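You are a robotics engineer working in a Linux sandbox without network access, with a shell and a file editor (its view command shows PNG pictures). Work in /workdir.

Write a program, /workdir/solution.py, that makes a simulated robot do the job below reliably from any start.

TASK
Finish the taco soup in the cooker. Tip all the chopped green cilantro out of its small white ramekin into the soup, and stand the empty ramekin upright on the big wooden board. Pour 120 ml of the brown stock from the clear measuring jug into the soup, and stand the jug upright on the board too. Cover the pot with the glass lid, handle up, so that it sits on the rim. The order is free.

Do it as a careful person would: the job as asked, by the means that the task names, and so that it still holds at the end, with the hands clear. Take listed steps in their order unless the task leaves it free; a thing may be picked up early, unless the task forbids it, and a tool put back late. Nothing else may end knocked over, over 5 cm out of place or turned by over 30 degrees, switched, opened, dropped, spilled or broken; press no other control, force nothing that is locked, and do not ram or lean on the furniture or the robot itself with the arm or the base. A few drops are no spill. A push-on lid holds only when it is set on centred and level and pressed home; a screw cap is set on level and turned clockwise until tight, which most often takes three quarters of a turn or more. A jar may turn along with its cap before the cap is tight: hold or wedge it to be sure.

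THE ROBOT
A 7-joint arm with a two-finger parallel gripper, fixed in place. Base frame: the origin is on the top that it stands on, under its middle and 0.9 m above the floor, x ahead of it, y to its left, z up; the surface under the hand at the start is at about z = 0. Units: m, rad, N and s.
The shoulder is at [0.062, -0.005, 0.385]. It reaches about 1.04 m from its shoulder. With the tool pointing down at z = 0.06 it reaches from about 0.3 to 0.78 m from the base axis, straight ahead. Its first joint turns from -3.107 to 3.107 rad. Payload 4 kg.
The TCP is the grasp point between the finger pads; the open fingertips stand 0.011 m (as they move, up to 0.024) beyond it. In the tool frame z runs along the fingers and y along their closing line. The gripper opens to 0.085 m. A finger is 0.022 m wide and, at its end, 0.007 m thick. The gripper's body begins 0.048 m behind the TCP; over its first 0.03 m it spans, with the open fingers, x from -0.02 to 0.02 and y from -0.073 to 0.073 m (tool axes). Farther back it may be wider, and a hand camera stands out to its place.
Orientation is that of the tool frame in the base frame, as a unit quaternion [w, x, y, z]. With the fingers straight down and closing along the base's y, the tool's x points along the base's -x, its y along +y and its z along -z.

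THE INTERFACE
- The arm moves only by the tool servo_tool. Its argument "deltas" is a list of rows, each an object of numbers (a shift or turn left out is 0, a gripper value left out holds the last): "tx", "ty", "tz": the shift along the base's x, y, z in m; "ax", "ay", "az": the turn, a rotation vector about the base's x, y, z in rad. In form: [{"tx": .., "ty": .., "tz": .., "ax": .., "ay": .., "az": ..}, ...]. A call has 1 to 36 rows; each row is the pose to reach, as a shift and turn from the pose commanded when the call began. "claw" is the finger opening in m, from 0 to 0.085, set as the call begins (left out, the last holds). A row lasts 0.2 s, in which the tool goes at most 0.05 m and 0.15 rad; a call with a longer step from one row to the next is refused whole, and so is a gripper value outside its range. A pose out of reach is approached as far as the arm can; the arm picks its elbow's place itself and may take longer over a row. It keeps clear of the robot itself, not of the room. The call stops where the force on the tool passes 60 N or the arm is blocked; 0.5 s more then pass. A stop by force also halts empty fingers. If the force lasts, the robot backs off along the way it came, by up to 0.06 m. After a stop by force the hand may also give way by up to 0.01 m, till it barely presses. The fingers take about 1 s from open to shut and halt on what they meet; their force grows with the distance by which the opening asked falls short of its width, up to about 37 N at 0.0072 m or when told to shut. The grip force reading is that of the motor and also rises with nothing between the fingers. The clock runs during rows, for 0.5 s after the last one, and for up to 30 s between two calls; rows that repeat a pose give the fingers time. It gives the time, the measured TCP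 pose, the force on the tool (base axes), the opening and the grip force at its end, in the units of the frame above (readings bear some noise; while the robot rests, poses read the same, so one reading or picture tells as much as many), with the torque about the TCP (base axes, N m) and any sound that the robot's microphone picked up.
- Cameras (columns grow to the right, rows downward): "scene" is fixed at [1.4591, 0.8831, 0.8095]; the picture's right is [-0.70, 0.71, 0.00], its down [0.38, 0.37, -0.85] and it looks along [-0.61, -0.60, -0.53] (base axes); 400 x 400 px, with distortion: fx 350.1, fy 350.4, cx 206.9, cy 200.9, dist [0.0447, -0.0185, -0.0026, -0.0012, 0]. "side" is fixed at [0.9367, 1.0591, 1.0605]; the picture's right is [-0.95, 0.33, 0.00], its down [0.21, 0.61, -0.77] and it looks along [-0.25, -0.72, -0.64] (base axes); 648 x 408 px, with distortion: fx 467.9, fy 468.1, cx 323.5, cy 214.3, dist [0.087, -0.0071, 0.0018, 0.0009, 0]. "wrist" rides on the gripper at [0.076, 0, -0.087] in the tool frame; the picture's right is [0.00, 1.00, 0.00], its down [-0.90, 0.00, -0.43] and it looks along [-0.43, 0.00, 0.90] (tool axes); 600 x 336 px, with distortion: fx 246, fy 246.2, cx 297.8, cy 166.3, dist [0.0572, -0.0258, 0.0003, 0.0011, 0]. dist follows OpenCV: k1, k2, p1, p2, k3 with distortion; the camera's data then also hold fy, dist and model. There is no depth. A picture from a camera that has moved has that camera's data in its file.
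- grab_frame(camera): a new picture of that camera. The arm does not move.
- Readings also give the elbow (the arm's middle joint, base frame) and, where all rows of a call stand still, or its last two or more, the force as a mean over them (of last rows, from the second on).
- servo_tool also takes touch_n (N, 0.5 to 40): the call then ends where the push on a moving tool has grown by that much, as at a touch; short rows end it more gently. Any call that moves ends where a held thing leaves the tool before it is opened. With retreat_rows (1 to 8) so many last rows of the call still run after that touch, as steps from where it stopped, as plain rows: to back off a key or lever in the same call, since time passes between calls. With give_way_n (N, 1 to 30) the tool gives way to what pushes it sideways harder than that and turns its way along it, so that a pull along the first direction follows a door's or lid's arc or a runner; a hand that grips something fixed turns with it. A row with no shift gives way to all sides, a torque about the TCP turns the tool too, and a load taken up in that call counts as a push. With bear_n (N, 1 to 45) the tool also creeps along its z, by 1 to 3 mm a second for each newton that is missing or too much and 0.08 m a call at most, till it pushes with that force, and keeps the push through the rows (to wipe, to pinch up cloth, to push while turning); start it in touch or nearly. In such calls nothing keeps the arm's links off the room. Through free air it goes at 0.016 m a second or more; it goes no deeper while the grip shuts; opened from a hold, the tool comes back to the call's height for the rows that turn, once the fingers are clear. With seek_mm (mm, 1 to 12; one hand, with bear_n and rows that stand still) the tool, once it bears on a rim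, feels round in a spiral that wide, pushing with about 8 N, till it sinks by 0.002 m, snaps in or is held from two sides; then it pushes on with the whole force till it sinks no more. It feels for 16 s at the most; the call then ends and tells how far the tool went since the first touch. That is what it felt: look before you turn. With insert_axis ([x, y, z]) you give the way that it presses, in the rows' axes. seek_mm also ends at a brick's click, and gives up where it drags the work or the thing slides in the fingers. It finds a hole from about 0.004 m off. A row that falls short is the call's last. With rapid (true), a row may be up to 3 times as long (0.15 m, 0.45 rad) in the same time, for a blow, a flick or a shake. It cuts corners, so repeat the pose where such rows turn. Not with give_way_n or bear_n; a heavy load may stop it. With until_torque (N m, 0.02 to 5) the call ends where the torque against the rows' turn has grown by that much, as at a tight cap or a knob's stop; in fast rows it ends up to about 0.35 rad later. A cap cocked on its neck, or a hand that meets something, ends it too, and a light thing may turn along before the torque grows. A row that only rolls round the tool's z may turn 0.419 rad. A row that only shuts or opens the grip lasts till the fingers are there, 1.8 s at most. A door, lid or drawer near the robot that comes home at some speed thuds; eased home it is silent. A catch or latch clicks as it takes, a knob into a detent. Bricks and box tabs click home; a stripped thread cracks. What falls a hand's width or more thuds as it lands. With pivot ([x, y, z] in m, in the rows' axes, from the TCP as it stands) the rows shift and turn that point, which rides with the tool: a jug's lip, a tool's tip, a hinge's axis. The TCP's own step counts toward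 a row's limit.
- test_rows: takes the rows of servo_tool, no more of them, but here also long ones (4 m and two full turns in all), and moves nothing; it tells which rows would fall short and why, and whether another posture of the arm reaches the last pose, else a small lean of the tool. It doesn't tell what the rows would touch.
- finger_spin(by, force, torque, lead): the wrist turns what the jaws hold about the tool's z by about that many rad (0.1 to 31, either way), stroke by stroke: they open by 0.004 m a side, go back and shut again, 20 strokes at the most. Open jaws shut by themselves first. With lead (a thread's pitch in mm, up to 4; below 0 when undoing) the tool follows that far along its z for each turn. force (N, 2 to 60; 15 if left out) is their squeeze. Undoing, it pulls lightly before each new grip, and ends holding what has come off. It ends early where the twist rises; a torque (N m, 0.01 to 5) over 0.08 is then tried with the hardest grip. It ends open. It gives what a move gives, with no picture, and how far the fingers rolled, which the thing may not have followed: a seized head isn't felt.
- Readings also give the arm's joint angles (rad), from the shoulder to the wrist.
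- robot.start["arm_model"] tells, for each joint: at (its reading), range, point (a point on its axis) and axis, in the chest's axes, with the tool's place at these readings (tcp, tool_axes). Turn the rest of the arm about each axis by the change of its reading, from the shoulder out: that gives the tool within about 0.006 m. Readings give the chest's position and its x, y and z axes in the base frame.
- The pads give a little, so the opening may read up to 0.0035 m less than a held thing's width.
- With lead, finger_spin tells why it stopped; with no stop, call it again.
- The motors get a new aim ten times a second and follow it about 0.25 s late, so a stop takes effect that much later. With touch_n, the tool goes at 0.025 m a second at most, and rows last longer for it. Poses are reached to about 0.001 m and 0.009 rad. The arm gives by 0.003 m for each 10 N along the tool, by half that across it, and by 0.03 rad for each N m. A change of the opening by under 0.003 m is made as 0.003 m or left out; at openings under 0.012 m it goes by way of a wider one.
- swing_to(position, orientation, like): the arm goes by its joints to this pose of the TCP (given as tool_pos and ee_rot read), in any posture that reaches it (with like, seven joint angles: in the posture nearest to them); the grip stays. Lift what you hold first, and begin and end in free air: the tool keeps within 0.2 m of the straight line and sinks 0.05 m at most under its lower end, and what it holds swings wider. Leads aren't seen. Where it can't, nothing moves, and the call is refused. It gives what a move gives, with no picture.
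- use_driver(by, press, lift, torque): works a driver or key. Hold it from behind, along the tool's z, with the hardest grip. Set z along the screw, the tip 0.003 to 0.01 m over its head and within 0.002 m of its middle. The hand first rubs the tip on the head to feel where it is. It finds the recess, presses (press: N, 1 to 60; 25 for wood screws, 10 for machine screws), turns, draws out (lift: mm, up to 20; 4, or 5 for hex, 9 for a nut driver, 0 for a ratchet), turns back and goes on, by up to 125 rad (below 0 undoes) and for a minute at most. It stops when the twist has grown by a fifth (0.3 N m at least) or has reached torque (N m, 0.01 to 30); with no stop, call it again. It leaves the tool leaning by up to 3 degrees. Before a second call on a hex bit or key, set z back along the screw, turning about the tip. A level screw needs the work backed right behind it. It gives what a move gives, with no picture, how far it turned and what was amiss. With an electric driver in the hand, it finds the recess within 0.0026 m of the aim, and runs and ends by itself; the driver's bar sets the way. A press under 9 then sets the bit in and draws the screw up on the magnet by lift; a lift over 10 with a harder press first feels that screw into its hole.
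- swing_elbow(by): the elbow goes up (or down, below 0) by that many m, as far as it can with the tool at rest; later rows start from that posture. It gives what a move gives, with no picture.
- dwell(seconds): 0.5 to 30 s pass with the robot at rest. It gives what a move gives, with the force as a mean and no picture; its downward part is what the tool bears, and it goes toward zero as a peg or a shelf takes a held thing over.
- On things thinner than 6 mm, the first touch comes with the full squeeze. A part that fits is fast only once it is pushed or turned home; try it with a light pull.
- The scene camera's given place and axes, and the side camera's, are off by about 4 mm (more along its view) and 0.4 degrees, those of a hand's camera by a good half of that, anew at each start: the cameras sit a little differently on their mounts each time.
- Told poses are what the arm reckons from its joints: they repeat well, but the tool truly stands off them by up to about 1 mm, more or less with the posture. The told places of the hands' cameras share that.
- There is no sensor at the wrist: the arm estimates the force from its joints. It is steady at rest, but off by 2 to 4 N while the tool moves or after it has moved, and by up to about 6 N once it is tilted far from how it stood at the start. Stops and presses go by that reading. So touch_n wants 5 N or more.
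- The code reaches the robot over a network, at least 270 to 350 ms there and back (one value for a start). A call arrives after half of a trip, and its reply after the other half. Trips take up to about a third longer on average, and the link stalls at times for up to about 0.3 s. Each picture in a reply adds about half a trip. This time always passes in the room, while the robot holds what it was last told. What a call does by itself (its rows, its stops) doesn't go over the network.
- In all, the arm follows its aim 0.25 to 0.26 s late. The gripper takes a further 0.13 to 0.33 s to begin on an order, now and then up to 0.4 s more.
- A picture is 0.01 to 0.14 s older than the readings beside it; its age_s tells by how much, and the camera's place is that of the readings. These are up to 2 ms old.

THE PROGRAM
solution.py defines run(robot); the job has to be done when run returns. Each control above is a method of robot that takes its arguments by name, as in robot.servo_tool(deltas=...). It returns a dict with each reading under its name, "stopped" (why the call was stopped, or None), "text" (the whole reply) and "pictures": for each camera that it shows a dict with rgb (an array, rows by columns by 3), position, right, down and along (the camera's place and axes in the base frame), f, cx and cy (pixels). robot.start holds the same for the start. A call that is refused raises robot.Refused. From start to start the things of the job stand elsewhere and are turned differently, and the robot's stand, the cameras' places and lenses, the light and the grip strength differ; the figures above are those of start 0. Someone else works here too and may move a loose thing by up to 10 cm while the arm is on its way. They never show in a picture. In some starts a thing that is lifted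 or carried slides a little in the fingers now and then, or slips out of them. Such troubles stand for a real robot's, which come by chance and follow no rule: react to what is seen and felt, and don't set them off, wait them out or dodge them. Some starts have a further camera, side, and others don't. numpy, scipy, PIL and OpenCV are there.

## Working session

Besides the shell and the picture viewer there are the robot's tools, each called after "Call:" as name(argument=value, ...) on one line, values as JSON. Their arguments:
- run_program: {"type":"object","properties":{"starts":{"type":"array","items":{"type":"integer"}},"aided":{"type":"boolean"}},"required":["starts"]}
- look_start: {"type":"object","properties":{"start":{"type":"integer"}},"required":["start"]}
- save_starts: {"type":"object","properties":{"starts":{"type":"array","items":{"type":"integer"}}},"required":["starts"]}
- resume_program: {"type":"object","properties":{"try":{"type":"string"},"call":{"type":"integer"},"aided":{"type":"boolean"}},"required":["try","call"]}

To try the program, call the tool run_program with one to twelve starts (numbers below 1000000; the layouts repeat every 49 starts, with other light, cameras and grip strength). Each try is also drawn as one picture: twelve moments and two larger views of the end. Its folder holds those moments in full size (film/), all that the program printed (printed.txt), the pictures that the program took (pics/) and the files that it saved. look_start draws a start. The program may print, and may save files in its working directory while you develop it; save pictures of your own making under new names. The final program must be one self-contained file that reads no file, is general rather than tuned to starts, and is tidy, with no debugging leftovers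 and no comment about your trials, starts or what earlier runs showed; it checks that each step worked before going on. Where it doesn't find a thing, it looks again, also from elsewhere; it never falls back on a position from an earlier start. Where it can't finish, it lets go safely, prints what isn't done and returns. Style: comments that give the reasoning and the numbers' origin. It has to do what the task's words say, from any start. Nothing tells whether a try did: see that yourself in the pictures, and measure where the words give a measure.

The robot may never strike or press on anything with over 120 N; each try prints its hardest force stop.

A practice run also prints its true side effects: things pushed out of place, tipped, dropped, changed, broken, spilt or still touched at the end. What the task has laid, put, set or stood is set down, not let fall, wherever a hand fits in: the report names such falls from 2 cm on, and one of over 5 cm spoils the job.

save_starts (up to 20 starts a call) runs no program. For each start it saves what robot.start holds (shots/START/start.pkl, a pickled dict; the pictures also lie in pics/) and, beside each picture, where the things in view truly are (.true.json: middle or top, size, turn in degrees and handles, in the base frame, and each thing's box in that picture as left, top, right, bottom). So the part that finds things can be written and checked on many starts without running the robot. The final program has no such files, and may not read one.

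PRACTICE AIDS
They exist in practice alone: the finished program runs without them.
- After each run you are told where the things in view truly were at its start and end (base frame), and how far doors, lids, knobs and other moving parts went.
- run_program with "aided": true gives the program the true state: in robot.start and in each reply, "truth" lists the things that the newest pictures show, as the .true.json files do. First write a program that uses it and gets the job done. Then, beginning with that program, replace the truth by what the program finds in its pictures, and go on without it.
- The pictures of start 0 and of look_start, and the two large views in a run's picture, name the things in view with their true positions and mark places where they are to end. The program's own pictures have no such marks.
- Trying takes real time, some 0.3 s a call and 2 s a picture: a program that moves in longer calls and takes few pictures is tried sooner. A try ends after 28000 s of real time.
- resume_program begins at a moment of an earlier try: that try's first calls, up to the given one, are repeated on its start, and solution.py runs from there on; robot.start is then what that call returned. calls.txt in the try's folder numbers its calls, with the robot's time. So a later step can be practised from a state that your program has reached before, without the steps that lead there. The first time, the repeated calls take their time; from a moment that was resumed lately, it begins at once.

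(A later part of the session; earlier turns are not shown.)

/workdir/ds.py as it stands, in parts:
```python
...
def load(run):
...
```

```bash
cd /workdir && cat src/c_job.py src/d_cook.py
```

```text
# -------------------------------------------------------------------- grips

OPEN = 0.085
TIP = 0.024              # how far the shut fingers stand out beyond the TCP
FINGER = 0.011           # half a finger's width
SWING_Z = 0.45           # swings sink by 5 cm and turn the hand: start and end them high
STANDOFF = 0.06          # the last look is taken this far above the grip
FEEL = 0.045             # the last of the way down goes by touch, as a load may have slid
# For each thing: its weight in N as the arm feels it, the opening to come in with, and the
# widths that the jaws read while they hold it.
WEIGHT = {"ramekin": 2.0, "jug": 5.0, "lid": 8.2}
OPENING = {"ramekin": 0.03, "jug": 0.026, "lid": 0.028}
WIDTHS = {"ramekin": (0.003, 0.019), "jug": (0.002, 0.014), "lid": (0.008, 0.022)}


class Vessel:
    """A round, open thing that is too wide for the jaws and is pinched by its wall."""

    def __init__(self, height, wall, foot, taper, depth, spread):
        self.height, self.wall, self.foot = height, wall, foot
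        self.taper, self.depth = taper, depth
        rings = np.vstack([circle(spread - 0.006, -0.008, 12), circle(foot - 0.006, 0.008 - height, 10)])
        self.balls = np.c_[rings - [wall, 0, 0], np.full(len(rings), 0.008)]

    def grips(self, around, lean):
        """Pinches at an angle around the rim from the lip, the tool leaning along the wall with
        its camera on top. The pads lie flat on the tapering wall and go in as deep as the rim
        clears the knuckles; their part below the rim is centred on the wall's curve."""
        out = heading(around)
        rise = UP * np.cos(self.taper) + out * np.sin(self.taper)
        ahead = np.cross(UP, out) * np.where(lean < 0, -1, 1)[:, None]
        c, s = np.cos(lean)[:, None], abs(np.sin(lean))[:, None]
        sunk = np.minimum(0.017 * c - 0.015 * s, self.depth - TIP * c - FINGER * s)
        front, back = TIP * s + FINGER * c, (sunk * s + FINGER) / c
        radius = self.wall - (front + back) ** 2 / (16 * self.wall)
        p = out * radius - [self.wall, 0, 0] - rise * sunk - ahead * (front - back) / 2
        return p, tool_axes(ahead * s - rise * c, np.cross(ahead, rise))

    def standing(self, foot, yaw):
        lip = foot + self.wall * heading(yaw) + self.height * UP
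        return vec(*np.moveaxis(lip, -1, 0), yaw, 0.0)

    def foot_of(self, state):
        return state[:3] - self.wall * heading(state[3]) - self.height * UP

    def tipping(self, over, tilt, lowest):
        """The states on the way to a tilt. The lip comes down as the foot comes up, to keep
        the fall short, but no farther than a lowest height."""
        states = []
        for t in np.linspace(0, tilt, 7)[1:]:
            drop = self.height * np.cos(t) + (self.wall - self.foot) * np.sin(t)
            states.append(at_height(over, np.maximum(CLEAR_Z + drop, lowest)) + [0, 0, 0, 0, t])
        return states


JUG = Vessel(height=0.145, wall=0.0585, foot=0.047, taper=rad(4.5), depth=0.042, spread=0.07)
RAMEKIN = Vessel(height=0.046, wall=0.042, foot=0.04, taper=rad(2.5), depth=0.028, spread=0.045)
LID_BALLS = np.c_[oval(0.152, 0.12, 3.0, 0.008, 20), np.full(20, 0.008)]
LID_CARRY_Z = CLEAR_Z + 0.02      # an end of the lid dips when it turns in the fingers


def lid_grips(toward, lean):
    """Grips across the middle of the bar, the tool leaning any way with its camera on top,
    as deep as leaves 3 mm between the lower finger and the glass, 36 mm under the bar."""
    along = heading(toward) * np.sin(lean)[:, None] - UP * np.cos(lean)[:, None]
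    R = tool_axes(along, unit(np.cross(along, [1.0, 0, 0])))
    R = R * np.where((R[:, :, 0] * heading(toward)).sum(1) < 0, -1, 1)[:, None, None] ** [1, 1, 0]
    sunk = (0.033 - abs(R[:, 2, :2]) @ [FINGER, 0.021]) / np.cos(lean) - TIP
    return LID_BAR_Z * UP + along * sunk[:, None], R


def camera_grips(elevation, distance):
    """Tool poses, in a frame at the point looked at, that aim the camera at it along +x.
    Past 90 degrees of elevation the camera looks back, from under the hand."""
    c, s = np.cos(elevation), np.sin(elevation)
    along = vec(c, 0.0, -s)
    R = np.stack([vec(0 * c, -1.0, 0.0), vec(-s, 0.0, -c), along], -1) @ CAMERA_R.T
    return -along * np.asarray(distance)[..., None] - apply(R, CAMERA_P), R


# ------------------------------------------------------------------ planning

class Planner:
    """Plans whole errands before anything is lifted, so that a load never waits for a plan."""

    def __init__(self, hand):
        self.hand, self.things = hand, {}

    def blocks(self, *but):
        """What stands about, as blocks, except for the named things."""
        found = []
        for name, (p, yaw) in self.things.items():
            if name in but:
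                continue
            if name == "pot":      # body, side handles, control panel with its dial
                found += [Block(p, yaw, (0.195, 0.165), 0.11, (-1, 0.2)),
                          Block(p, yaw, (0.228, 0.06), 0.02, (0.12, 0.2)),
                          Block(p, yaw, (0.09, 0.195), 0.02, (-1, 0.14))]
            elif name == "jug":    # body and handle
                found += [post(p, 0.068, p[2] + 0.145),
                          post(p - 0.085 * heading(yaw), 0.02, p[2] + 0.145)]
            elif name == "ramekin":
                found.append(post(p, 0.045, p[2] + 0.046))
            elif name == "lid":    # glass and handle
                found += [Block(p, yaw, LID[:2], 0.09, (-1, p[2] + 0.03)),
                          Block(p, yaw, (0.058, 0.012), 0.01, (-1, p[2] + 0.081))]
        return found

    def start_plans(self, goal, grip, cost, balls=np.zeros((0, 4)), **columns):
        """Plans that begin with a swing to high above their goal, in each posture there. With
        the wrist bent backward, the ways to other postures are long; that costs extra."""
        grip_p, grip_R = grip
        tcp_z = tool_pose(goal, *grip)[0][:, 2]
        high = within_reach(raised(goal, np.maximum(SWING_Z - tcp_z, 0)), *grip)
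        load = np.concatenate([(balls[:, :3] - grip_p[:, None]) @ grip_R,
                               np.tile(balls[:, 3:], (len(goal), 1, 1))], 2)
        index, Q = self.hand.arm.postures(*tool_pose(high, *grip))
        plans = Plans(self.hand.arm, grip_p=grip_p, grip_R=grip_R, load=load, state=high,
                      high=high, cost=cost, ease=np.ones(len(goal)), weight=np.zeros(len(goal)),
                      **columns).take(index)
        plans = plans.note(Q=Q, first=Q, origin=np.arange(len(Q)),
                           cost=plans.cost + 0.03 * norm(Q - self.hand.q) + 0.3 * (Q[:, 5] < 0))
        return plans.go_to("high", self.blocks(), loaded=False)

    def vessel_picks(self, name, vessel, yaws, arounds, leans, balls):
        yaw, around, lean = grid(yaws, rad(arounds), rad(np.r_[leans, -np.array(leans)]))
        low = vessel.standing(self.things[name].foot, yaw)
        return self.picks(low, raised(low, STANDOFF), vessel.grips(around, lean), 0.5 * lean ** 2, balls)

    def lid_picks(self, leans):
        lid = self.things["lid"]
        toward, lean = grid(rad(np.arange(7.5, 360, 15)), rad(leans))
        grip = lid_grips(toward, lean)
        low = np.tile(np.r_[lid.foot, lid.yaw, 0], (len(lean), 1))
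        back = apply(spin(lid.yaw), grip[1][:, :, 2]) * STANDOFF / np.cos(lean)[:, None]
        return self.picks(low, low - vec(*back.T, 0, 0), grip, lean ** 2, LID_BALLS)

    def picks(self, low, near, grip, cost, balls):
        """Plans for grips at the states low, by way of the standoffs near."""
        top = within_reach(raised(near, 0.12), *grip)
        return self.start_plans(top, grip, cost, balls, low=low, near=near, top=top,
                                kind=np.arange(len(low)))

    def plan_reach(self, plans, name):
        for column in ("top", "near", "low"):
            plans = plans.go_to(column, self.blocks(name), loaded=False)
        return plans

    def plan_lift(self, plans, name, carry_z):
        """Straight up to the carrying height. A thing that reaches in under the robot's plate
        is first slid out from there."""
        blocks = self.blocks(name)
        plans, option = plans.branch(6)
        way = unit(plans.state[:, :2] - SHOULDER[:2]) * 0.03 * option[:, None]
        out = plans.state + vec(*way.T, 0.004, 0.0, 0.0)
        up = within_reach(at_height(out, carry_z), plans.grip_p, plans.grip_R)
        passing = raised(out, np.minimum(PLATE.z_range[0], carry_z - out[:, 2]))
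        plans = plans.note(out=out, passing=passing, up=up, cost=plans.cost + 4 * norm(way),
                           weight=np.full(len(out), WEIGHT[name]))
        plans = plans.fitting("passing", []).best(len(plans), each="origin")
        for column in ("out", "passing", "up"):
            plans = plans.go_to(column, blocks, loaded=False)
        return plans

    def plan_tip(self, plans, name, vessel, tilt, lowest):
        """Carry the lip over the middle of the soup, heading any way, and tip."""
        blocks, pot = self.blocks(name), self.things["pot"].foot
        plans, option = plans.best(400).branch(15)
        twist = rad(30) * (option - 7)
        over = vec(pot[0], pot[1], CLEAR_Z + vessel.height, plans.state[:, 3] + twist, 0.0)
        plans = plans.note(over=over, cost=plans.cost + 0.08 * abs(twist)).go(over, blocks)
        plans = plans.note(upright=plans.Q)
        for k in range(6):
            plans = plans.go(vessel.tipping(plans.over, tilt, lowest)[k], blocks)
        return plans.note(Q=plans.upright, state=plans.over)

    def plan_stand(self, plans, name, vessel, spots, costs):
        """Carry it to one of the spots on the board, turned any way, and lower it."""
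        blocks = self.blocks(name)
        plans = plans.best(36, each="kind" if len(set(plans.kind)) > 18 else None)
        plans, option = plans.branch(len(spots) * 13)
        spot, twist = option // 13, rad(30) * (option % 13 - 6)
        down = vessel.standing(spots[spot], plans.state[:, 3] + twist)
        above = within_reach(at_height(down, CLEAR_Z + vessel.height), plans.grip_p, plans.grip_R)
        plans = plans.note(down=down, above=above, cost=plans.cost + costs[spot] + 0.08 * abs(twist))
        plans = plans.fitting("down", blocks).best(1200).go_to("above", blocks)
        return plans.go(raised(plans.down, FEEL), blocks).go_to("down", blocks)

    def plan_cover(self, plans, carry_z):
        """Carry the lid over the pot, either end first, and lower it to the seat."""
        pot, blocks = self.things["pot"], self.blocks("lid")
        plans, option = plans.best(400).branch(3)
        twist = wrap(pot.yaw - plans.state[:, 3], np.pi) + np.pi * (option - 1)
        down = vec(pot.foot[0], pot.foot[1], SEAT_Z, plans.state[:, 3] + twist, 0.0)
        plans = plans.note(down=down, above=at_height(down, carry_z), cost=plans.cost + 0.15 * abs(twist))
        return plans.go_to("above", blocks, loaded=carry_z > CLEAR_Z).go_to("down", blocks, loaded=False)

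    def plan_draw(self, plans, name, ways, costs):
        """Draw a thing over the counter by one of the ways, without lifting it."""
        board = self.things["board"]
        blocks = self.blocks(name) + [Block(*board, BOARD[:2], 0.0, (-1, BOARD_Z))]
        plans, option = plans.branch(len(ways))
        plans = plans.note(down=plans.state + vec(*ways[option].T, 0, 0), cost=plans.cost + costs[option])
        return plans.go_to("down", blocks)


# ---------------------------------------------------------------------- the job

BASE = SHOULDER * [1, 1, 0]
DOSE = 120.0             # ml
HERB_TILT = rad(160)
HERB_Z = 0.33
# Close views: the height aimed at, and elevations (degrees) and distances, best first.
CLOSE = {"pot": (0.19, [(90, 0.36), (78, 0.36), (102, 0.36), (65, 0.36), (115, 0.36)]),
         "lid": (0.04, [(85, 0.33), (72, 0.33), (60, 0.33)]),
         "jug": (0.06, [(88, 0.3), (76, 0.3), (65, 0.3)]),
         "ramekin": (0.04, [(85, 0.28), (72, 0.28), (60, 0.28)])}
WIDE = [(85, 0.55), (72, 0.55), (60, 0.55)]


class Cook(Planner):
    def __init__(self, robot):
        super().__init__(Hand(robot))
        self.held, self.mount = None, ()
        self.grip = self.state = None

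    # .................................................................... moving

    def rise(self):
        """Take the empty hand up to where it may swing."""
        hand = self.hand
        if hand.p[2] < SWING_Z - 0.01:
            hand.move(within_reach(np.r_[hand.p[:2], SWING_Z, 0, 0], np.zeros(3), hand.R)[:3])

    def enter(self, plans):
        """Swing to the start of the best plan that the robot accepts. Failing that, go by way
        of the plain posture, hand down and elbow up, and turn that toward the goal."""
        hand = self.hand
        self.rise()
        plans = plans.best(8, each="origin")
        for azimuth in (None, hand.q[0], (hand.q[0] + plans.first[0, 0]) / 2, plans.first[0, 0]):
            if azimuth is not None:
                q = np.array([azimuth, 0.2, 0.0, 1.2, 0.0, 1.74, hand.q[6]])
                points, _, axes = hand.arm.forward(q[None])
                hand.swing(points[0, 7], axes[0], q, self.blocks())
            for i in range(len(plans)):
                plan = plans.take([i])
                self.grip, self.state = (plan.grip_p[0], plan.grip_R[0]), plan.high[0]
                if hand.swing(*tool_pose(self.state, *self.grip), plan.first[0], self.blocks()):
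                    return plan.note(Q=hand.q[None], state=plan.high, ease=np.ones(1), weight=np.zeros(1))
        raise Trouble("the arm finds no way to the starting posture")

    def carry(self, *goals, **options):
        """Move the gripped thing (or its stand-in, with the hand empty) through the goals."""
        ends = [self.state, *goals]
        path = np.vstack([between(a, b, fine=2) for a, b in zip(ends, ends[1:])])
        self.state = goals[-1]
        arrived = self.hand.follow(*tool_pose(path, *self.grip), **options)
        if self.held and not self.holding():
            raise Trouble(f"the {self.held} has left the fingers")
        return arrived

    def holding(self):
        low, high = WIDTHS[self.held]
        return low < self.hand.width < high

    def take(self, name, picks, errand):
        """Go for the best of the picks that the errand (a function that takes plans further)
        can be run with, look once more from the standoff, and grip."""
        plan = self.enter(errand(self.plan_reach(picks, name)))
        plan = errand(self.plan_reach(plan, name)).best(1)      # from the posture it really has
        self.carry(plan.top[0], plan.near[0])
        moved = self.last_look(name)
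        self.carry(plan.near[0] + moved, claw=OPENING[name])
        self.hand.jaws(OPENING[name])
        if not self.carry(plan.low[0] + moved, touch_n=12):
            raise Trouble(f"the fingers met the {name} on the way in")
        self.hand.jaws(0.0)
        self.held, self.hand.trail = name, []
        if not self.holding():
            raise Trouble(f"the jaws shut to {self.hand.width:.3f} m, which is not the {name}")
        return plan

    def lift_off(self, plan):
        """Lift by a centimetre, from where a poor grip does no harm."""
        if norm((plan.out - plan.low)[0, :2]) > 0:
            self.carry(plan.out[0], speed=0.015)
        self.hand.trail = [(self.hand.p, self.hand.R)]
        self.carry(raised(plan.out[0], 0.008), speed=0.005)

    def let_go(self):
        """Open, and draw the fingers off the wall upward, or off the bar along themselves."""
        hand, name, self.held = self.hand, self.held, None
        hand.jaws(OPENING[name])
        hand.back_off(STANDOFF * (hand.R[:, 2] / hand.R[2, 2] if name == "lid" else UP))

    def set_down(self, plan, *by_way_of):
        down = plan.down[0]
        self.carry(*by_way_of, raised(down, min(FEEL, (by_way_of[-1] - down)[2])))
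        self.carry(raised(down, -0.004), touch_n=8)
        self.let_go()

    def recover(self):
        """After trouble: take what is still held back the way it came, set it down, and get
        the hand clear."""
        hand = self.hand
        if not self.held:
            hand.back_off(STANDOFF * UP)
            return
        if self.holding() and hand.trail:
            p, R = hand.trail[0]
            way = [pose for pose in hand.trail[::-1] if pose[0][2] > p[2] + FEEL]
            if way:
                hand.follow(*zip(*way), speed=0.03)
            hand.move(p - 0.004 * UP, R, touch_n=8)
        self.let_go()

    # ................................................................... looking

    def aim(self, target, views, yaws=None):
        """A picture of a point, with open jaws, from the first view (elevation in degrees,
        distance) that the arm manages with ease; from any side unless headings are given."""
        if yaws is None:
            yaws = bearing(target - SHOULDER) + rad(np.arange(-180, 180, 15))
        yaw, rank = grid(yaws, np.arange(len(views)))
        elevation, distance = np.array(views)[rank].T
        goal = vec(*target, yaw, 0.0)
        plans = self.start_plans(goal, camera_grips(rad(elevation), distance), 0.3 * rank, view=goal)
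        plan = self.enter(plans.go_to("view", self.blocks(), loaded=False))
        if self.hand.width < OPEN - 0.002:
            self.hand.jaws(OPEN)
        self.carry(plan.view[0])
        return self.hand.look()

    def look_at(self, *where):
        return View(self.aim(*where), *self.mount)

    def free_spots(self, name):
        """Places on bare wood with room for a vessel, and a cost for each: the less room and the
        farther from the middle of the arm's range, the more."""
        view = self.look_at(self.things["board"].foot, WIDE)
        board, _ = self.things["board"], _ = self.find_board(view)
        P = cells(board.foot + BOARD_Z * UP, 0.38)
        total, seen = overhead(self.overview + [view], "brown", P)
        fresh = view.sample("brown", view.pixels(P))
        wood = np.where(np.isfinite(fresh), fresh, total / np.maximum(seen, 1)) > 0.5
        bare = ndimage.binary_closing(wood, np.ones((3, 3)))      # crumbs do not count
        bare |= norm(P - self.things[name].foot) < 0.075
        bare &= Block(*board, BOARD[:2], 0.0, None).flat_gap(P) < 0
        room = ndimage.distance_transform_edt(bare) * CELL
        for block in self.blocks(name) + [PLATE]:
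            room = np.minimum(room, block.flat_gap(P) - 0.015)
        P, room = P[::2, ::2][room[::2, ::2] > 0.055], room[::2, ::2][room[::2, ::2] > 0.055]
        if not len(P):
            raise Trouble("no free place on the board")
        far = abs(norm(P - BASE) - 0.55)
        cost = 15 * np.maximum(0.085 - room, 0) + 0.5 * far + 6 * np.maximum(far - 0.28, 0)
        if name == "ramekin" and not self.on_board("jug"):      # leave a good place for the jug
            cost += (cost + 45 * np.maximum(0.145 - norm(P[:, None] - P), 0)).min(1)
        left, keep = np.argsort(cost), []
        while len(left) and len(keep) < 30:
            keep.append(left[0])
            left = left[norm(P[left] - P[left[0]]) > 0.025]
        return P[keep], cost[keep] - cost.min()

    def on_board(self, name):
        return Block(*self.things["board"], BOARD[:2], 0.0, None).flat_gap(self.things[name].foot) < -0.04

    # ..................................................................... steps

    def draw_nearer(self, name, picks, footprint):
        """Draw a thing that is too far out for a sound grip over bare counter toward the robot."""
        foot, yaw = self.things[name]
        reach, swerve = grid([0.6, 0.64, 0.68], rad(np.arange(-15, 16, 5)))
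        ways = BASE + reach[:, None] * heading(bearing(foot - BASE) + swerve) - foot
        view = self.look_at(foot + ways.mean(0), WIDE)
        swept = foot + lerp(0 * ways, ways, 8)[:, :, None] + footprint @ spin(yaw).T
        clutter = 1 - np.nan_to_num(view.sample("pale", view.pixels(swept)), nan=0.7)
        costs = 20 * clutter.mean((1, 2)) + norm(ways)
        best = np.argsort(costs)[:6]
        plan = self.take(name, picks(), lambda p: self.plan_draw(p, name, ways[best], costs[best]))
        self.carry(raised(plan.down[0], 0.002), speed=0.015)
        self.carry(raised(plan.down[0], -0.002), touch_n=8)
        self.let_go()
        self.things[name] = Thing(foot + (plan.down - plan.low)[0, :3], yaw)

    def tip_and_stand(self, name, vessel, picks, spots, tilt, lowest, tip):
        """Take a vessel, tip it over the soup (unless the tilt is 0), and stand it on the board."""
        def errand(plans):
            plans = self.plan_lift(plans, name, CLEAR_Z + vessel.height)
            if tilt:
                plans = self.plan_tip(plans, name, vessel, tilt, lowest)
            return self.plan_stand(plans, name, vessel, *spots)

        plan = self.take(name, picks, errand)
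        self.lift_off(plan)
        way = [plan.passing[0], plan.up[0]]
        if tilt:
            self.carry(*way, plan.over[0])
            trail, states = list(self.hand.trail), vessel.tipping(plan.over[0], tilt, lowest)
            tip(states)
            self.carry(*states[-2::-1], plan.over[0])
            self.hand.trail, way = trail, []
        self.set_down(plan, *way, plan.above[0])
        yaw = self.things[name].yaw + plan.down[0, 3] - plan.low[0, 3]
        self.things[name] = Thing(vessel.foot_of(plan.down[0]), yaw)

    def shake_out(self, states):
        self.carry(*states, spin_speed=0.1)
        self.carry(*[states[-1] + k * np.array([0, 0, 0.02, 0, -0.1]) for k in (1, 0, 1, 0)], speed=0.048, spin_speed=0.145)

    def pour(self, states):
        """Briskly up to where the stock nears the lip, then slowly, and wait for it to stop."""
        self.carry(*states[:-1], spin_speed=0.1)
        self.carry(states[-1], spin_speed=0.018)
        self.hand.wait(1.5)

    def move_lid(self, leans):
        carry_z = LID_CARRY_Z if self.things["lid"].foot[2] < 0.1 else SEAT_Z + 0.02
        plan = self.take("lid", self.lid_picks(leans),
                         lambda plans: self.plan_cover(self.plan_lift(plans, "lid", carry_z), carry_z))
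        self.lift_off(plan)
        self.set_down(plan, plan.passing[0], plan.up[0], plan.above[0])
        self.things["lid"] = Thing(plan.down[0, :3], plan.down[0, 3])
```

```bash
cd /workdir && cat src/exp1.py src/run1.py src/setup1.py && cat fake.py ff.sh && cat t25.py t26.py
```

```text
import pickle,time,json
np.set_printoptions(precision=3,suppress=True,linewidth=170)
NAMES={'pot':'cooker pot','jug':'measuring jug','ramekin':'cilantro ramekin','lid':'glass lid','board':'wooden board'}
def from_truth(name,t):
    a=rad(t['yaw']); c=np.array([*t['centre'][:2],t['foot_top_z'][0]])
    if name=='jug': return Thing(c-0.0155*heading(a),a+np.pi)
    if name=='pot': c[2]=0
    if name=='lid' and c[2]>0.15: c[2]=SEAT_Z
    return Thing(c,a)
def log(*a): print(*a,file=open('log.txt','a'))
def jug_balls(off): return np.vstack([JUG.balls]+[[[*(0.098*heading(np.pi+s*off))[:2]-[JUG.wall,0],z,0.012] for z in(-.02,-.06,-.105)] for s in(1,-1)])
class Spy:
    """records pictures and the held thing's true place in the hand"""
    def __init__(s,robot,cook): s.r=robot; s.c=cook; s.start=robot.start; s.Refused=robot.Refused; s.T={t['name']:t for t in robot.start['truth']}; s.meta=[]; s.tag='survey'; s.rel0=None; s.fake=hasattr(type(robot),'fake')
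    def see(s,g):
        for t in g.get('truth',[]): s.T[t['name']]=t
    def grab_frame(s,camera):
        g=s.r.grab_frame(camera=camera); s.see(g); h=s.c.hand
        if not s.fake:
            s.meta.append(dict(tag=s.tag,truth={n:s.T[k] for n,k in NAMES.items()},p=h.seen_p,R=h.seen_R,width=h.width,time=h.reply['time'],cam=g['pictures']['wrist']['position'],state=s.c.state,grip=s.c.grip))
            pickle.dump(s.meta,open('meta.pkl','wb'))
        return g
    def swing_to(s,**k):
        try: return s.r.swing_to(**k)
        except s.Refused as e: log('refused',str(e)[:150],np.round(s.c.hand.q,2),np.round(k['like'],2)); raise
    def dwell(s,**k): return s.note(s.r.dwell(**k))
    def servo_tool(s,**k): return s.note(s.r.servo_tool(**k))
    def note(s,g):
        if s.fake: return g
        s.see(g); n=s.c.held
        if g['stopped'] or g.get('sound'): log('   stop',g['stopped'],g.get('sound'),g['time'])
        if n:
            t=s.T[NAMES[n]]; w,x,y,z=g['ee_rot']; R=Rotation.from_quat([x,y,z,w]).as_matrix()@s.c.grip[1].T
            rel=(np.array(t['centre'])-g['tool_pos'])@R*1000
            if s.rel0 is None: s.rel0=rel; log(' grip',n,'lean %.0f'%np.degrees(np.arccos(-s.c.grip[1][2,2])),np.round(s.c.grip[0]*1000))
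            log('  t%5.1f w%.4f'%(g['time'],g['width']),np.round(rel-s.rel0),'tilt',t['tilt'],'hand %.1f'%np.degrees(np.arccos(min(R[2,2],1))),'z',t['foot_top_z'],'F',g['wrist_force'])
        else: s.rel0=None
        return g
class TCook(Cook):
    def __init__(s,robot):
        s.spy=Spy(robot,s); super().__init__(s.spy)
        for n in NAMES: s.sync(n)
    def sync(s,n):
        if not s.spy.fake or n not in s.things: s.things[n]=from_truth(n,s.spy.T[NAMES[n]])
    def look_at(s,*a):
        p=s.aim(*a); return View(p,*s.mount)
    def survey(s):
        ps=[s.aim(BASE+0.55*heading(a),[(80,0.73)],[a]) for a in rad([-80,-40,0,40,80])]
        s.mount=calibrate(ps); s.overview=[View(p,*s.mount) for p in ps]
    def find_board(s,view): s.sync('board'); return s.things['board'],1
    def study(s,name):
        s.spy.tag=name; z,views=CLOSE[name]; s.look_at(s.things[name].foot+z*UP,views); s.sync(name)
    def last_look(s,name):
        s.spy.tag='last '+name; s.hand.look(); old=s.things[name]; s.sync(name); new=s.things[name]; d=new.foot-old.foot
        if norm(d)>0.006 or abs(wrap(new.yaw-old.yaw))>0.06: raise Trouble('moved %s %s'%(name,d))
        return np.r_[d,0,0]
    def levels(s):
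        s.study('jug'); f=s.things['jug'].foot
        for tag,views in(('lev62',[(62,.27),(118,.27),(62,.33)]),('lev45',[(135,.25),(45,.25),(135,.3),(45,.3)]),('lev28',[(152,.25),(152,.3),(145,.27)])):
            s.spy.tag=tag
            try: s.look_at(f+0.05*UP,views)
            except NoWay: log('no view',tag)
    def jug_round(s,off,grip,tilt,dump=False):
        """off: pour direction from the spout; grip: its angle from the spout"""
        for k in range(5):
            try:
                s.spy.tag='board'; spots=s.free_spots('jug'); s.study('jug'); yaw=s.things['jug'].yaw
                def picks(leans):
                    ps=[s.vessel_picks('jug',JUG,[yaw+q*rad(off)],[q*(-grip-off)],leans,jug_balls(rad(off))) for q in(1,-1)]
                    return Plans(ps[0].arm,**{c:np.concatenate([p.columns[c]+(1000*i if c in('kind','origin') else 0) for i,p in enumerate(ps)]) for c in ps[0].columns})
                def tip(states):
                    if dump:
                        s.carry(*[t+np.r_[s.dumpway,0,0] for t in [states[0]]]); s.carry(*[t+np.r_[s.dumpway,0,0] for t in states[1:]],spin_speed=.06); s.hand.wait(4); s.carry(states[-1]); return
                    s.spy.tag='over jug'; s.hand.look(); s.pour(states); s.spy.tag='tipped jug'; s.hand.look()
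                try: s.tip_and_stand('jug',JUG,picks([1,12,22,30]),spots,rad(tilt),0.0,tip); return
                except NoWay as e:
                    log('draw',e); s.spy.tag='way'
                    s.draw_nearer('jug',lambda:s.vessel_picks('jug',JUG,[yaw],[-135,-115,-95,-75,-55,55,75,95,115,135],[1,15,30,42,52],jug_balls(0)),circle(0.07,0,24))
            except Trouble as e:
                log('TROUBLE',e,s.hand.reply['text'][-200:]); s.recover()
    def dump(s):
        """empty the jug beside the pot so that the report tells what was in it"""
        for k in range(4):
            try:
                s.study('jug'); pot=s.things['pot']; yaw=s.things['jug'].yaw
                spot=s.things['board'].foot+0.15*unit(BASE-s.things['board'].foot) if norm(s.things['board'].foot-BASE)<0.7 else BASE+0.55*heading(bearing(pot.foot-BASE)+0.75)
                def errand(p):
                    p=s.plan_lift(p,'jug',CLEAR_Z+JUG.height); keep=s.blocks; B=s.blocks('jug'); s.blocks=lambda *a:B; s.things['pot']=Thing(spot,0)
                    try: return s.plan_tip(p,'jug',JUG,rad(100),0.33)
                    finally: s.things['pot']=pot; del s.blocks
                plan=s.take('jug',s.vessel_picks('jug',JUG,[yaw],[-135,-115,-95,95,115,135],[1,15,30,42],jug_balls(0)),errand)
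                s.lift_off(plan); s.carry(plan.passing[0],plan.up[0],plan.over[0]); s.carry(*JUG.tipping(plan.over[0],rad(100),0.33),spin_speed=0.06); s.hand.wait(5); log('dumped'); return
            except Trouble as e:
                log('TROUBLE',e,s.hand.reply['text'][-200:]); s.recover()
def run(robot):
    c=TCook(robot); c.survey(); c.levels()
    key=tuple(np.round(robot.start['tool_pos'],3))
    off,grip,tilt=SETUP[min(SETUP,key=lambda k:norm(np.array(k)-key))]; log('setup',off,grip,tilt)
    c.jug_round(off,grip,tilt); c.levels(); c.dump()
SETUP= {(0.2475, 0.3878, 0.4399): (0, 145, 64), (0.3605, 0.1082, 0.5084): (35, 145, 62), (0.2451, 0.285, 0.4905): (90, 90, 64), (0.2335, 0.3739, 0.4746): (0, 145, 68), (0.2197, 0.305, 0.5328): (35, 145, 66), (0.1846, 0.4285, 0.4398): (90, 90, 68), (0.1953, 0.3218, 0.4908): (0, 145, 72), (0.3764, 0.1965, 0.4629): (35, 145, 70), (0.4229, 0.1262, 0.5137): (22, 145, 66), (0.3835, 0.198, 0.5522): (35, 145, 68), (0.3638, -0.2812, 0.5201): (22, 145, 70), (0.3082, -0.2159, 0.5287): (35, 145, 73)}
# offline kinematic stand-in for the robot
import pickle,json,glob,sys,time,numpy as np,runpy,cv2
from scipy.spatial.transform import Rotation as Rot
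class Fake:
    fake=True
    class Refused(Exception): pass
    def __init__(s,n,M):
        s.M=M; s.start=pickle.load(open(f'/workdir/shots/{n}/start.pkl','rb')); T={}
        for f in glob.glob(f'/workdir/shots/{n}/pics/*.true.json'):
            for t in json.load(open(f))['things']: T[t['name']]=t
        s.start['truth']=list(T.values()); s.T=T
        s.arm=M['Arm'](s.start); s.q=np.array(s.start['joint angles'])[None]; s.w=0.085; s.t=0; s.worst=9; s.pics=0; s.calls=0
    def pose(s):
        P,_,R=s.arm.forward(s.q); return P[0,7],R[0]
    def rep(s):
        p,R=s.pose(); x,y,z,w=Rot.from_matrix(R).as_quat(); s.calls+=1
        return {'tool_pos':p,'ee_rot':[w,x,y,z],'joint angles':s.q[0],'width':s.w,'stopped':None,'time':s.t,'text':'','wrist_force':[0,0,0]}
    def servo_tool(s,deltas,claw=None,**k):
        assert 1<=len(deltas)<=36,len(deltas)
        p,R=s.pose(); lp,lR=p,R
        for d in deltas:
            v=np.array([d.get(a,0) for a in('tx','ty','tz','ax','ay','az')]); pp,RR=p+v[:3],Rot.from_rotvec(v[3:]).as_matrix()@R
            assert np.linalg.norm(pp-lp)<0.05 and Rot.from_matrix(RR@lR.T).magnitude()<0.15
            lp,lR=pp,RR
            for i in range(3): s.q=np.clip(s.arm.step(s.q,pp[None],RR[None],1e-4),s.arm.low,s.arm.high)
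            s.worst=min(s.worst,np.minimum(s.q-s.arm.low,s.arm.high-s.q).min())
        s.t+=0.2*len(deltas)+0.8
        if claw is not None: s.w=max(claw,0.01)
        return s.rep()
    def swing_to(s,position,orientation,like):
        s.q=np.array(like)[None]; s.t+=5; return s.rep()
    def dwell(s,seconds): s.t+=seconds; return s.rep()
    def grab_frame(s,camera):
        M=s.M; p,R=s.pose(); A=(R@M['CAMERA_R']).T; s.pics+=1
        pic=dict(s.start['pictures']['wrist']); pic.update(position=p+R@M['CAMERA_P'],right=A[0],down=A[1],along=A[2])
        v,u=np.mgrid[:336,:600]; d=np.stack([(u-pic['cx'])/pic['f'],(v-pic['cy'])/pic['f'],np.ones(u.shape)],-1); d[...,:2]/=1+0.04*(d[...,:2]**2).sum(-1,keepdims=True); d=d@A
        P=pic['position']+d*((0.032-pic['position'][2])/np.minimum(d[...,2:],-1e-3)); b=s.T['wooden board']
        rgb=np.full((336,600,3),200,np.uint8); rgb[M['Block'](b['centre'],np.radians(b['yaw']),M['BOARD'][:2],0,None).flat_gap(P)<0]=(160,110,70)
        pic['rgb']=rgb; return {'pictures':{'wrist':pic}}
if __name__=='__main__':
    import os,io,traceback
    M=runpy.run_path('/workdir/solution.py'); os.makedirs(f'/tmp/fk{os.getpid()}',exist_ok=True); os.chdir(f'/tmp/fk{os.getpid()}')
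    for n in map(int,sys.argv[1:]):
        r=Fake(n,M); t0=time.time(); print('==',n); open('log.txt','w')
        try: M['run'](r)
        except Exception as e: print('FAIL',repr(e),[(x.name,x.lineno) for x in traceback.extract_tb(e.__traceback__)][1:])
        print(open('log.txt').read().strip())
        print('   cpu %.1f robot %.0f worst %.2f calls %d pics %d'%(time.time()-t0,r.t,r.worst,r.calls,r.pics))
#!/bin/bash
# ff.sh starts... : offline planner test on two cores
cd /workdir; a=(); b=(); i=0
for s in "$@"; do if (( i++ % 2 )); then b+=($s); else a+=($s); fi; done
OMP_NUM_THREADS=1 python3 fake.py ${a[@]} > /tmp/f1.txt 2>&1 & OMP_NUM_THREADS=1 python3 fake.py ${b[@]} > /tmp/f2.txt 2>&1; wait
cat /tmp/f1.txt /tmp/f2.txt | tr '\n' '|' | sed "s/|==/\n==/g; s/no clear way within the arm's reach/NOWAY/g; s/ramekin/ram/g; s/  */ /g" | sort -k2 -n
from L import *
import glob
runs_=sorted(glob.glob('runs/014_start*'))+sorted(glob.glob('runs/013_start*'))
def survey(run):
    M=ds.load(run); S=[m for m in M if m['tag']=='survey']; f=run+'/mount.pkl'
    if not os.path.exists(f): pickle.dump(calibrate([m['pic'] for m in S]),open(f,'wb'))
    mount=pickle.load(open(f,'rb')); return M,mount,S
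def truth(n,t):
    a=rad(t['yaw']); c=np.array([*t['centre'][:2],t['foot_top_z'][0]])
    if n=='jug': return jug_of(t)
    if n in('pot','board'): c[2]=0
    if n=='lid' and c[2]>0.15: c[2]=SEAT_Z
    return Thing(c,a)
if __name__=='__main__':
  ims=[]
  for run in ('runs/014_start0','runs/014_start5','runs/014_start25','runs/014_start21'):
    M,mount,S=survey(run); V=[View(m['pic'],*mount) for m in S]
    P=cells(np.array([0.55,0,0.03]),0.95)[::-1,::-1]
    rgb=[]
    for v,m in zip(V,S):
        for i in range(3): v.maps[i]=np.where(np.isnan(v.maps['grey']),np.nan,m['pic']['rgb'][...,i]).astype(np.float32)
    im=np.stack([t/np.maximum(s,1) for t,s in [overhead(V,i,P) for i in range(3)]],-1); ims.append(im.astype(np.uint8))
    t,s=overhead(V,'brown',P); ims.append(np.repeat((t/np.maximum(s,1)*255).astype(np.uint8)[...,None],3,2))
    t,s=overhead(V,'warm',P); ims.append(np.repeat(np.clip(t/np.maximum(s,1)*400,0,255).astype(np.uint8)[...,None],3,2))
  ds.sheet(ims,'v/a.png',3,1)
from t25 import *
import sys,time
for run in runs_[int(sys.argv[1])::2]:
    M,mount,S=survey(run); V=[View(m['pic'],*mount) for m in S]; o=run[5:].ljust(12)+str(len(S)); t0=time.time()
    for n in PATTERNS:
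        T=truth(n,S[0]['truth'][n]); mid=np.array([0.45,0,0])
        t,m=find(n,V,mid,0.95); t2,m2=find(n,V,mid,0.95,[t.foot+d for d in ([0,0,0],[.05,0,0],[-.05,0,0],[0,.05,0],[0,-.05,0])])
        o+=' | %s %.2f %3.0f %3.0f (%.2f)'%(n[:3],m,norm(t.foot-T.foot)*1000,np.degrees(wrap(t.yaw-T.yaw,np.pi)) if PATTERNS[n][1]>1 else 0,m2)
    print(o,'%.0fs'%(time.time()-t0))
```

```bash
cd /workdir && cat t31.py t32.py L.py S.py ds.py; ls runs | tail -30
```

```text
from t25 import *
import sys,time
rs=np.random.RandomState(0)
for run in runs_[int(sys.argv[1])::2]:
    M,mount,S=survey(run); o=run[5:].ljust(12); t0=time.time()
    for m in M:
        n=m['tag'].split()[-1]
        if n not in('pot','lid','ramekin','jug') or m['tag'].split()[0] in('over','tipped','above','upright') or m['width']<0.02: continue
        if n=='jug' and '013' in run: continue
        last=m['tag'].startswith('last'); v=View(m['pic'],*mount); T=truth(n,m['truth'][n]); a=rs.rand()*7
        t,sh=recognise(n,v,Thing(T.foot+heading(a)*(0.004 if last else .08),T.yaw+(0 if last else 1)),0.03 if last else .13)
        o+=' |%s%s %.0f %.0f %.2f'%('L' if last else '',n[:3],norm(t.foot-T.foot)*1000,0 if n=='ramekin' or last and n=='jug' else np.degrees(wrap(t.yaw-T.yaw,np.pi*(2 if n=='jug' else 1))),sh)
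        if n=='ramekin' and not last: o+=' g%.0f'%cilantro_in(v,t)
    print(o,'%.0fs'%(time.time()-t0))
from t25 import *
ims=[];lab=[]
PATTERNS['handle']=(0.11,24,PATTERNS['lid'][2][:2])
for run in runs_[12:]:
    M,mount,S=survey(run); m=[m for m in M if m['tag']=='lid'][-1]; v=View(m['pic'],*mount); T=truth('lid',m['truth']['lid'])
    if T.foot[2]<.1: continue
    o=run
    for d in([0,0,0],[.01,0,0],[0,.01,0],[.02,0,0],[0,.02,0]):
        t,sh=fit('lid',[v],Thing(T.foot+spin(T.yaw)@d,T.yaw+.1)); o+=' %.0f/%.2f'%(norm(t.foot-T.foot)*1000,sh)
    t=next(matches('handle',[v],T.foot,.13),T); o+=' pat %.0f'%(norm(t.foot-T.foot)*1000)
    t,sh=fit('lid',[v],T); p,ps=fit('pot',[v],truth('pot',m['truth']['pot']))
    o+=' rim %.2f'%clarity(v,t.foot+oval(*LID,0.008)@spin(t.yaw).T)+' pot %.2f'%ps+' off %s %.1f'%(np.round((t.foot-p.foot)@spin(p.yaw)*1000,1)[:2],np.degrees(wrap(t.yaw-p.yaw,np.pi)))+' true %s %s'%(np.array(m['truth']['lid']['centre'])*1000-np.array(m['truth']['pot']['centre'])*[1000,1000,0],m['truth']['lid']['tilt'])
    print(o)
    if len(ims)<6: ims+=[m['pic']['rgb'][:,120:480],np.repeat((np.nan_to_num(v.maps['dark'][:,120:480])*255).astype(np.uint8)[...,None],3,2)]; lab+=[run[14:],'']
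ds.sheet(ims,'v/a.png',4,.9,lab)
import ds,pickle,os
from S import *
RUN={s:f'runs/014_start{s}' for s in (1,3,5,7,10,14,17,21,25,0,2,20)}
VREM={1:240,3:226,5:279,7:188,10:231,14:209,17:118,21:208,25:262,2:191}
def jug_of(t):
    a=rad(t['yaw']); c=np.array([*t['centre'][:2],0.032 if t['foot_top_z'][0]>0.02 else 0])
    return Thing(c-0.0155*heading(a),a+np.pi)
def sets(run):
    M=ds.load(run); f=run+'/mount.pkl'
    if not os.path.exists(f): pickle.dump(calibrate([m['pic'] for m in M[:5]]),open(f,'wb'))
    mount=pickle.load(open(f,'rb')); out=[]
    for i,m in enumerate(M):
        if m['tag']=='lev62':
            g={M[j]['tag']:M[j] for j in range(i-1,min(i+3,len(M))) if j==i-1 or M[j]['tag'].startswith('lev')}
            out.append((jug_of(m['truth']['jug']),g))
    return M,mount,out
# dev: load motion + perception as a module
import numpy as np
exec(open('/workdir/src/a_motion.py').read()); exec(open('/workdir/src/b_see.py').read())
np.set_printoptions(precision=2,suppress=True,linewidth=200)
# dataset access: list of (tag, Cam-dict, meta) per run
import pickle,glob,json,cv2,numpy as np
def load(run):
    meta=pickle.load(open(run+'/meta.pkl','rb')); fs=sorted(glob.glob(run+'/pics/*_wrist.json'))
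    ps=[]
    for f in fs:
        p=json.load(open(f)); p['file']=f[:-5]+'.png'; ps.append(p)
    ps=ps[-len(meta):]
    for p,m in zip(ps,meta):
        assert np.allclose(p['position'],m['cam'],atol=1e-3),(p['file'],)
        p['rgb']=cv2.imread(p['file'])[:,:,::-1].copy(); m['pic']=p
    return meta
def sheet(ims,out,cols,scale=1,labels=None):
    ims=[cv2.resize(np.ascontiguousarray(i),None,fx=scale,fy=scale,interpolation=cv2.INTER_AREA if scale<1 else cv2.INTER_CUBIC) for i in ims]
    if labels:
        for i,l in zip(ims,labels): cv2.putText(i,str(l),(3,12),0,0.42,(255,0,255),1)
    h=max(i.shape[0] for i in ims); w=max(i.shape[1] for i in ims)
    ims=[np.pad(i,((0,h-i.shape[0]),(0,w-i.shape[1]),(0,0))) for i in ims]
    while len(ims)%cols: ims.append(ims[0]*0)
    cv2.imwrite(out,np.vstack([np.hstack(ims[k:k+cols]) for k in range(0,len(ims),cols)])[:,:,::-1])
006_start9
007_start9
008_start9
009_start9
010_start0
010_start1
010_start26
010_start43
011_start1
012_start1
013_start0
013_start24
013_start25
013_start26
013_start3
013_start32
013_start41
013_start8
014_start0
014_start1
014_start10
014_start14
014_start17
014_start2
014_start20
014_start21
014_start25
014_start3
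014_start5
014_start7
```

```bash
cd /workdir && python3 - <<'E'
import json,glob
for n in (0,1,25,26):
    T={}
    for f in glob.glob(f'shots/{n}/pics/*.true.json'):
        for t in json.load(open(f))['things']: T[t['name']]=t
    print(n,[(k,[round(x,2) for x in t['centre'][:2]],t['foot_top_z'][1]) for k,t in T.items()])
E
grep -h "stop" runs/014_start*/log.txt | cut -c1-90 | sed 's/[0-9.]*$//' | sort | uniq -c | sort -rn | head; grep -c refused runs/014_start*/log.txt | tr '\n' ' '; cat t23.py; (OMP_NUM_THREADS=1 python3 t31.py 0 & OMP_NUM_THREADS=1 python3 t31.py 1; wait) | cut -c1-260
```

```text
      7    stop stopped in row 5: the force on the tool changed by as much as was asked; the comma
      1    stop stopped in row 4: the force on the tool changed by as much as was asked; the comma
runs/014_start0/log.txt:1 runs/014_start1/log.txt:0 runs/014_start10/log.txt:2 runs/014_start14/log.txt:1 runs/014_start17/log.txt:1 runs/014_start2/log.txt:4 runs/014_start20/log.txt:4 runs/014_start21/log.txt:2 runs/014_start25/log.txt:3 runs/014_start3/log.txt:1 runs/014_start5/log.txt:0 runs/014_start7/log.txt:4 import numpy as np
z=np.linspace(0,0.142,400); r=0.046+(0.058-0.046)*z/0.142
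def cap(th,lip,head):
    th=np.radians(th); x0=lip-((0.142-z)*np.cos(th)+head)/np.sin(th)   # liquid where x>x0
    c=np.clip(x0/r,-1,1); return np.trapezoid(r*r*(np.arccos(c)-c*np.sqrt(1-c*c)),z)*1e6
for lip in(.058,.064,.069):
  for head in(0,.002,.004): print(lip,head,[round(cap(t,lip,head)) for t in(62.5,66,68,71,74,77,80,83)])
014_start0   |jug 4 3 0.82 |jug 3 3 0.82 |Ljug 2 0 0.86 |jug 3 -1 0.87 |Ljug 2 0 0.87 |jug 4 -1 0.79 |jug 3 2 0.81 |Ljug 3 0 0.90 4s
014_start10  |jug 2 0 0.87 |jug 2 0 0.87 |Ljug 2 0 0.81 |jug 2 3 0.82 |jug 1 0 0.81 |Ljug 1 0 0.83 3s
014_start17  |jug 2 -0 0.88 |jug 2 -0 0.88 |Ljug 3 0 0.81 |jug 3 -0 0.82 |jug 3 -0 0.81 |Ljug 2 0 0.59 3s
014_start20  |jug 2 -2 0.86 |jug 2 -2 0.87 |Ljug 2 0 0.80 |jug 2 1 0.75 |jug 2 -2 0.76 |Ljug 1 0 0.83 3s
014_start25  |jug 1 0 0.82 |jug 0 0 0.82 |Ljug 3 0 0.74 |jug 2 1 0.86 |jug 4 1 0.80 |Ljug 1 0 0.60 3s
014_start5   |jug 2 0 0.83 |jug 1 0 0.79 |Ljug 2 0 0.75 |jug 2 0 0.83 |jug 1 0 0.79 |Ljug 1 0 0.75 3s
013_start0   |pot 2 0 0.60 |ram 4 0 0.97 g3725 |Lram 3 0 0.65 |ram 4 0 0.96 g38 |lid 1 0 0.66 |lid 1 0 0.69 |lid 1 0 0.68 3s
013_start25  |pot 3 0 0.69 |ram 0 0 0.96 g3747 |Lram 1 0 0.64 |ram 3 0 0.97 g0 |lid 2 0 0.72 |Llid 1 0 0.75 |lid 115 -1 0.09 2s
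013_start3   |pot 2 0 0.72 |ram 2 0 0.96 g3733 |Lram 3 0 0.66 |ram 2 0 0.95 g0 |lid 2 0 0.65 |Llid 1 0 0.79 |lid 97 56 -0.05 2s
013_start41  |pot 1 0 0.72 |ram 1 0 0.96 g3813 |Lram 1 0 0.77 |ram 1 0 0.96 g222 |lid 2 -0 0.62 |Llid 1 -0 0.50 |lid 103 -16 -0.03 2s
014_start1   |jug 3 -14 0.85 |jug 3 1 0.89 |Ljug 0 0 0.87 |jug 2 -2 0.84 |jug 2 -2 0.80 |Ljug 1 0 0.80 3s
014_start14  |jug 2 0 0.86 |jug 2 0 0.86 |Ljug 0 0 0.77 |jug 1 1 0.84 |jug 2 1 0.79 |Ljug 3 0 0.75 3s
014_start2   |jug 1 -2 0.83 |jug 2 -2 0.84 |Ljug 0 0 0.85 |jug 2 -1 0.85 |Ljug 3 0 0.87 |jug 1 -1 0.74 |jug 2 -1 0.75 |Ljug 1 0 0.79 4s
014_start21  |jug 2 2 0.80 |jug 3 -1 0.80 |Ljug 2 0 0.80 |jug 2 0 0.77 |jug 3 0 0.74 |Ljug 2 0 0.58 3s
014_start3   |jug 1 1 0.80 |jug 0 -2 0.81 |Ljug 2 0 0.85 |jug 3 -1 0.78 |jug 1 2 0.75 |Ljug 2 0 0.76 3s
014_start7   |jug 2 -1 0.79 |jug 3 2 0.81 |Ljug 1 0 0.80 |jug 0 -1 0.72 |jug 2 -1 0.70 |jug 1 -1 0.74 |Ljug 1 0 0.78 4s
013_start24  |pot 2 0 0.58 |ram 1 0 0.96 g3629 |Lram 2 0 0.68 |ram 4 0 0.97 g0 |lid 0 0 0.66 |Llid 1 0 0.61 |lid 109 43 0.00 |lid 25 -0 0.04 3s
013_start26  |pot 2 0 0.71 |ram 3 0 0.96 g3758 |Lram 1 0 0.63 |ram 4 0 0.96 g27 |lid 1 0 0.61 |Llid 1 -0 0.64 |lid 171 5 -0.02 2s
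013_start32  |pot 3 0 0.68 |ram 4 0 0.95 g3761 |Lram 2 0 0.65 |ram 4 0 0.93 g398 |lid 3 0 0.65 |Llid 1 -0 0.72 |lid 174 2 -0.11 3s
013_start8   |pot 1 -0 0.66 |ram 2 0 0.95 g3698 |Lram 1 0 0.67 |ram 3 0 0.96 g28 |lid 1 -0 0.61 |Llid 1 -1 0.67 |lid 178 -6 -0.12 2sTraceback (most recent call last):
  File "<stdin>", line 6, in <module>
KeyError: 'centre'
```

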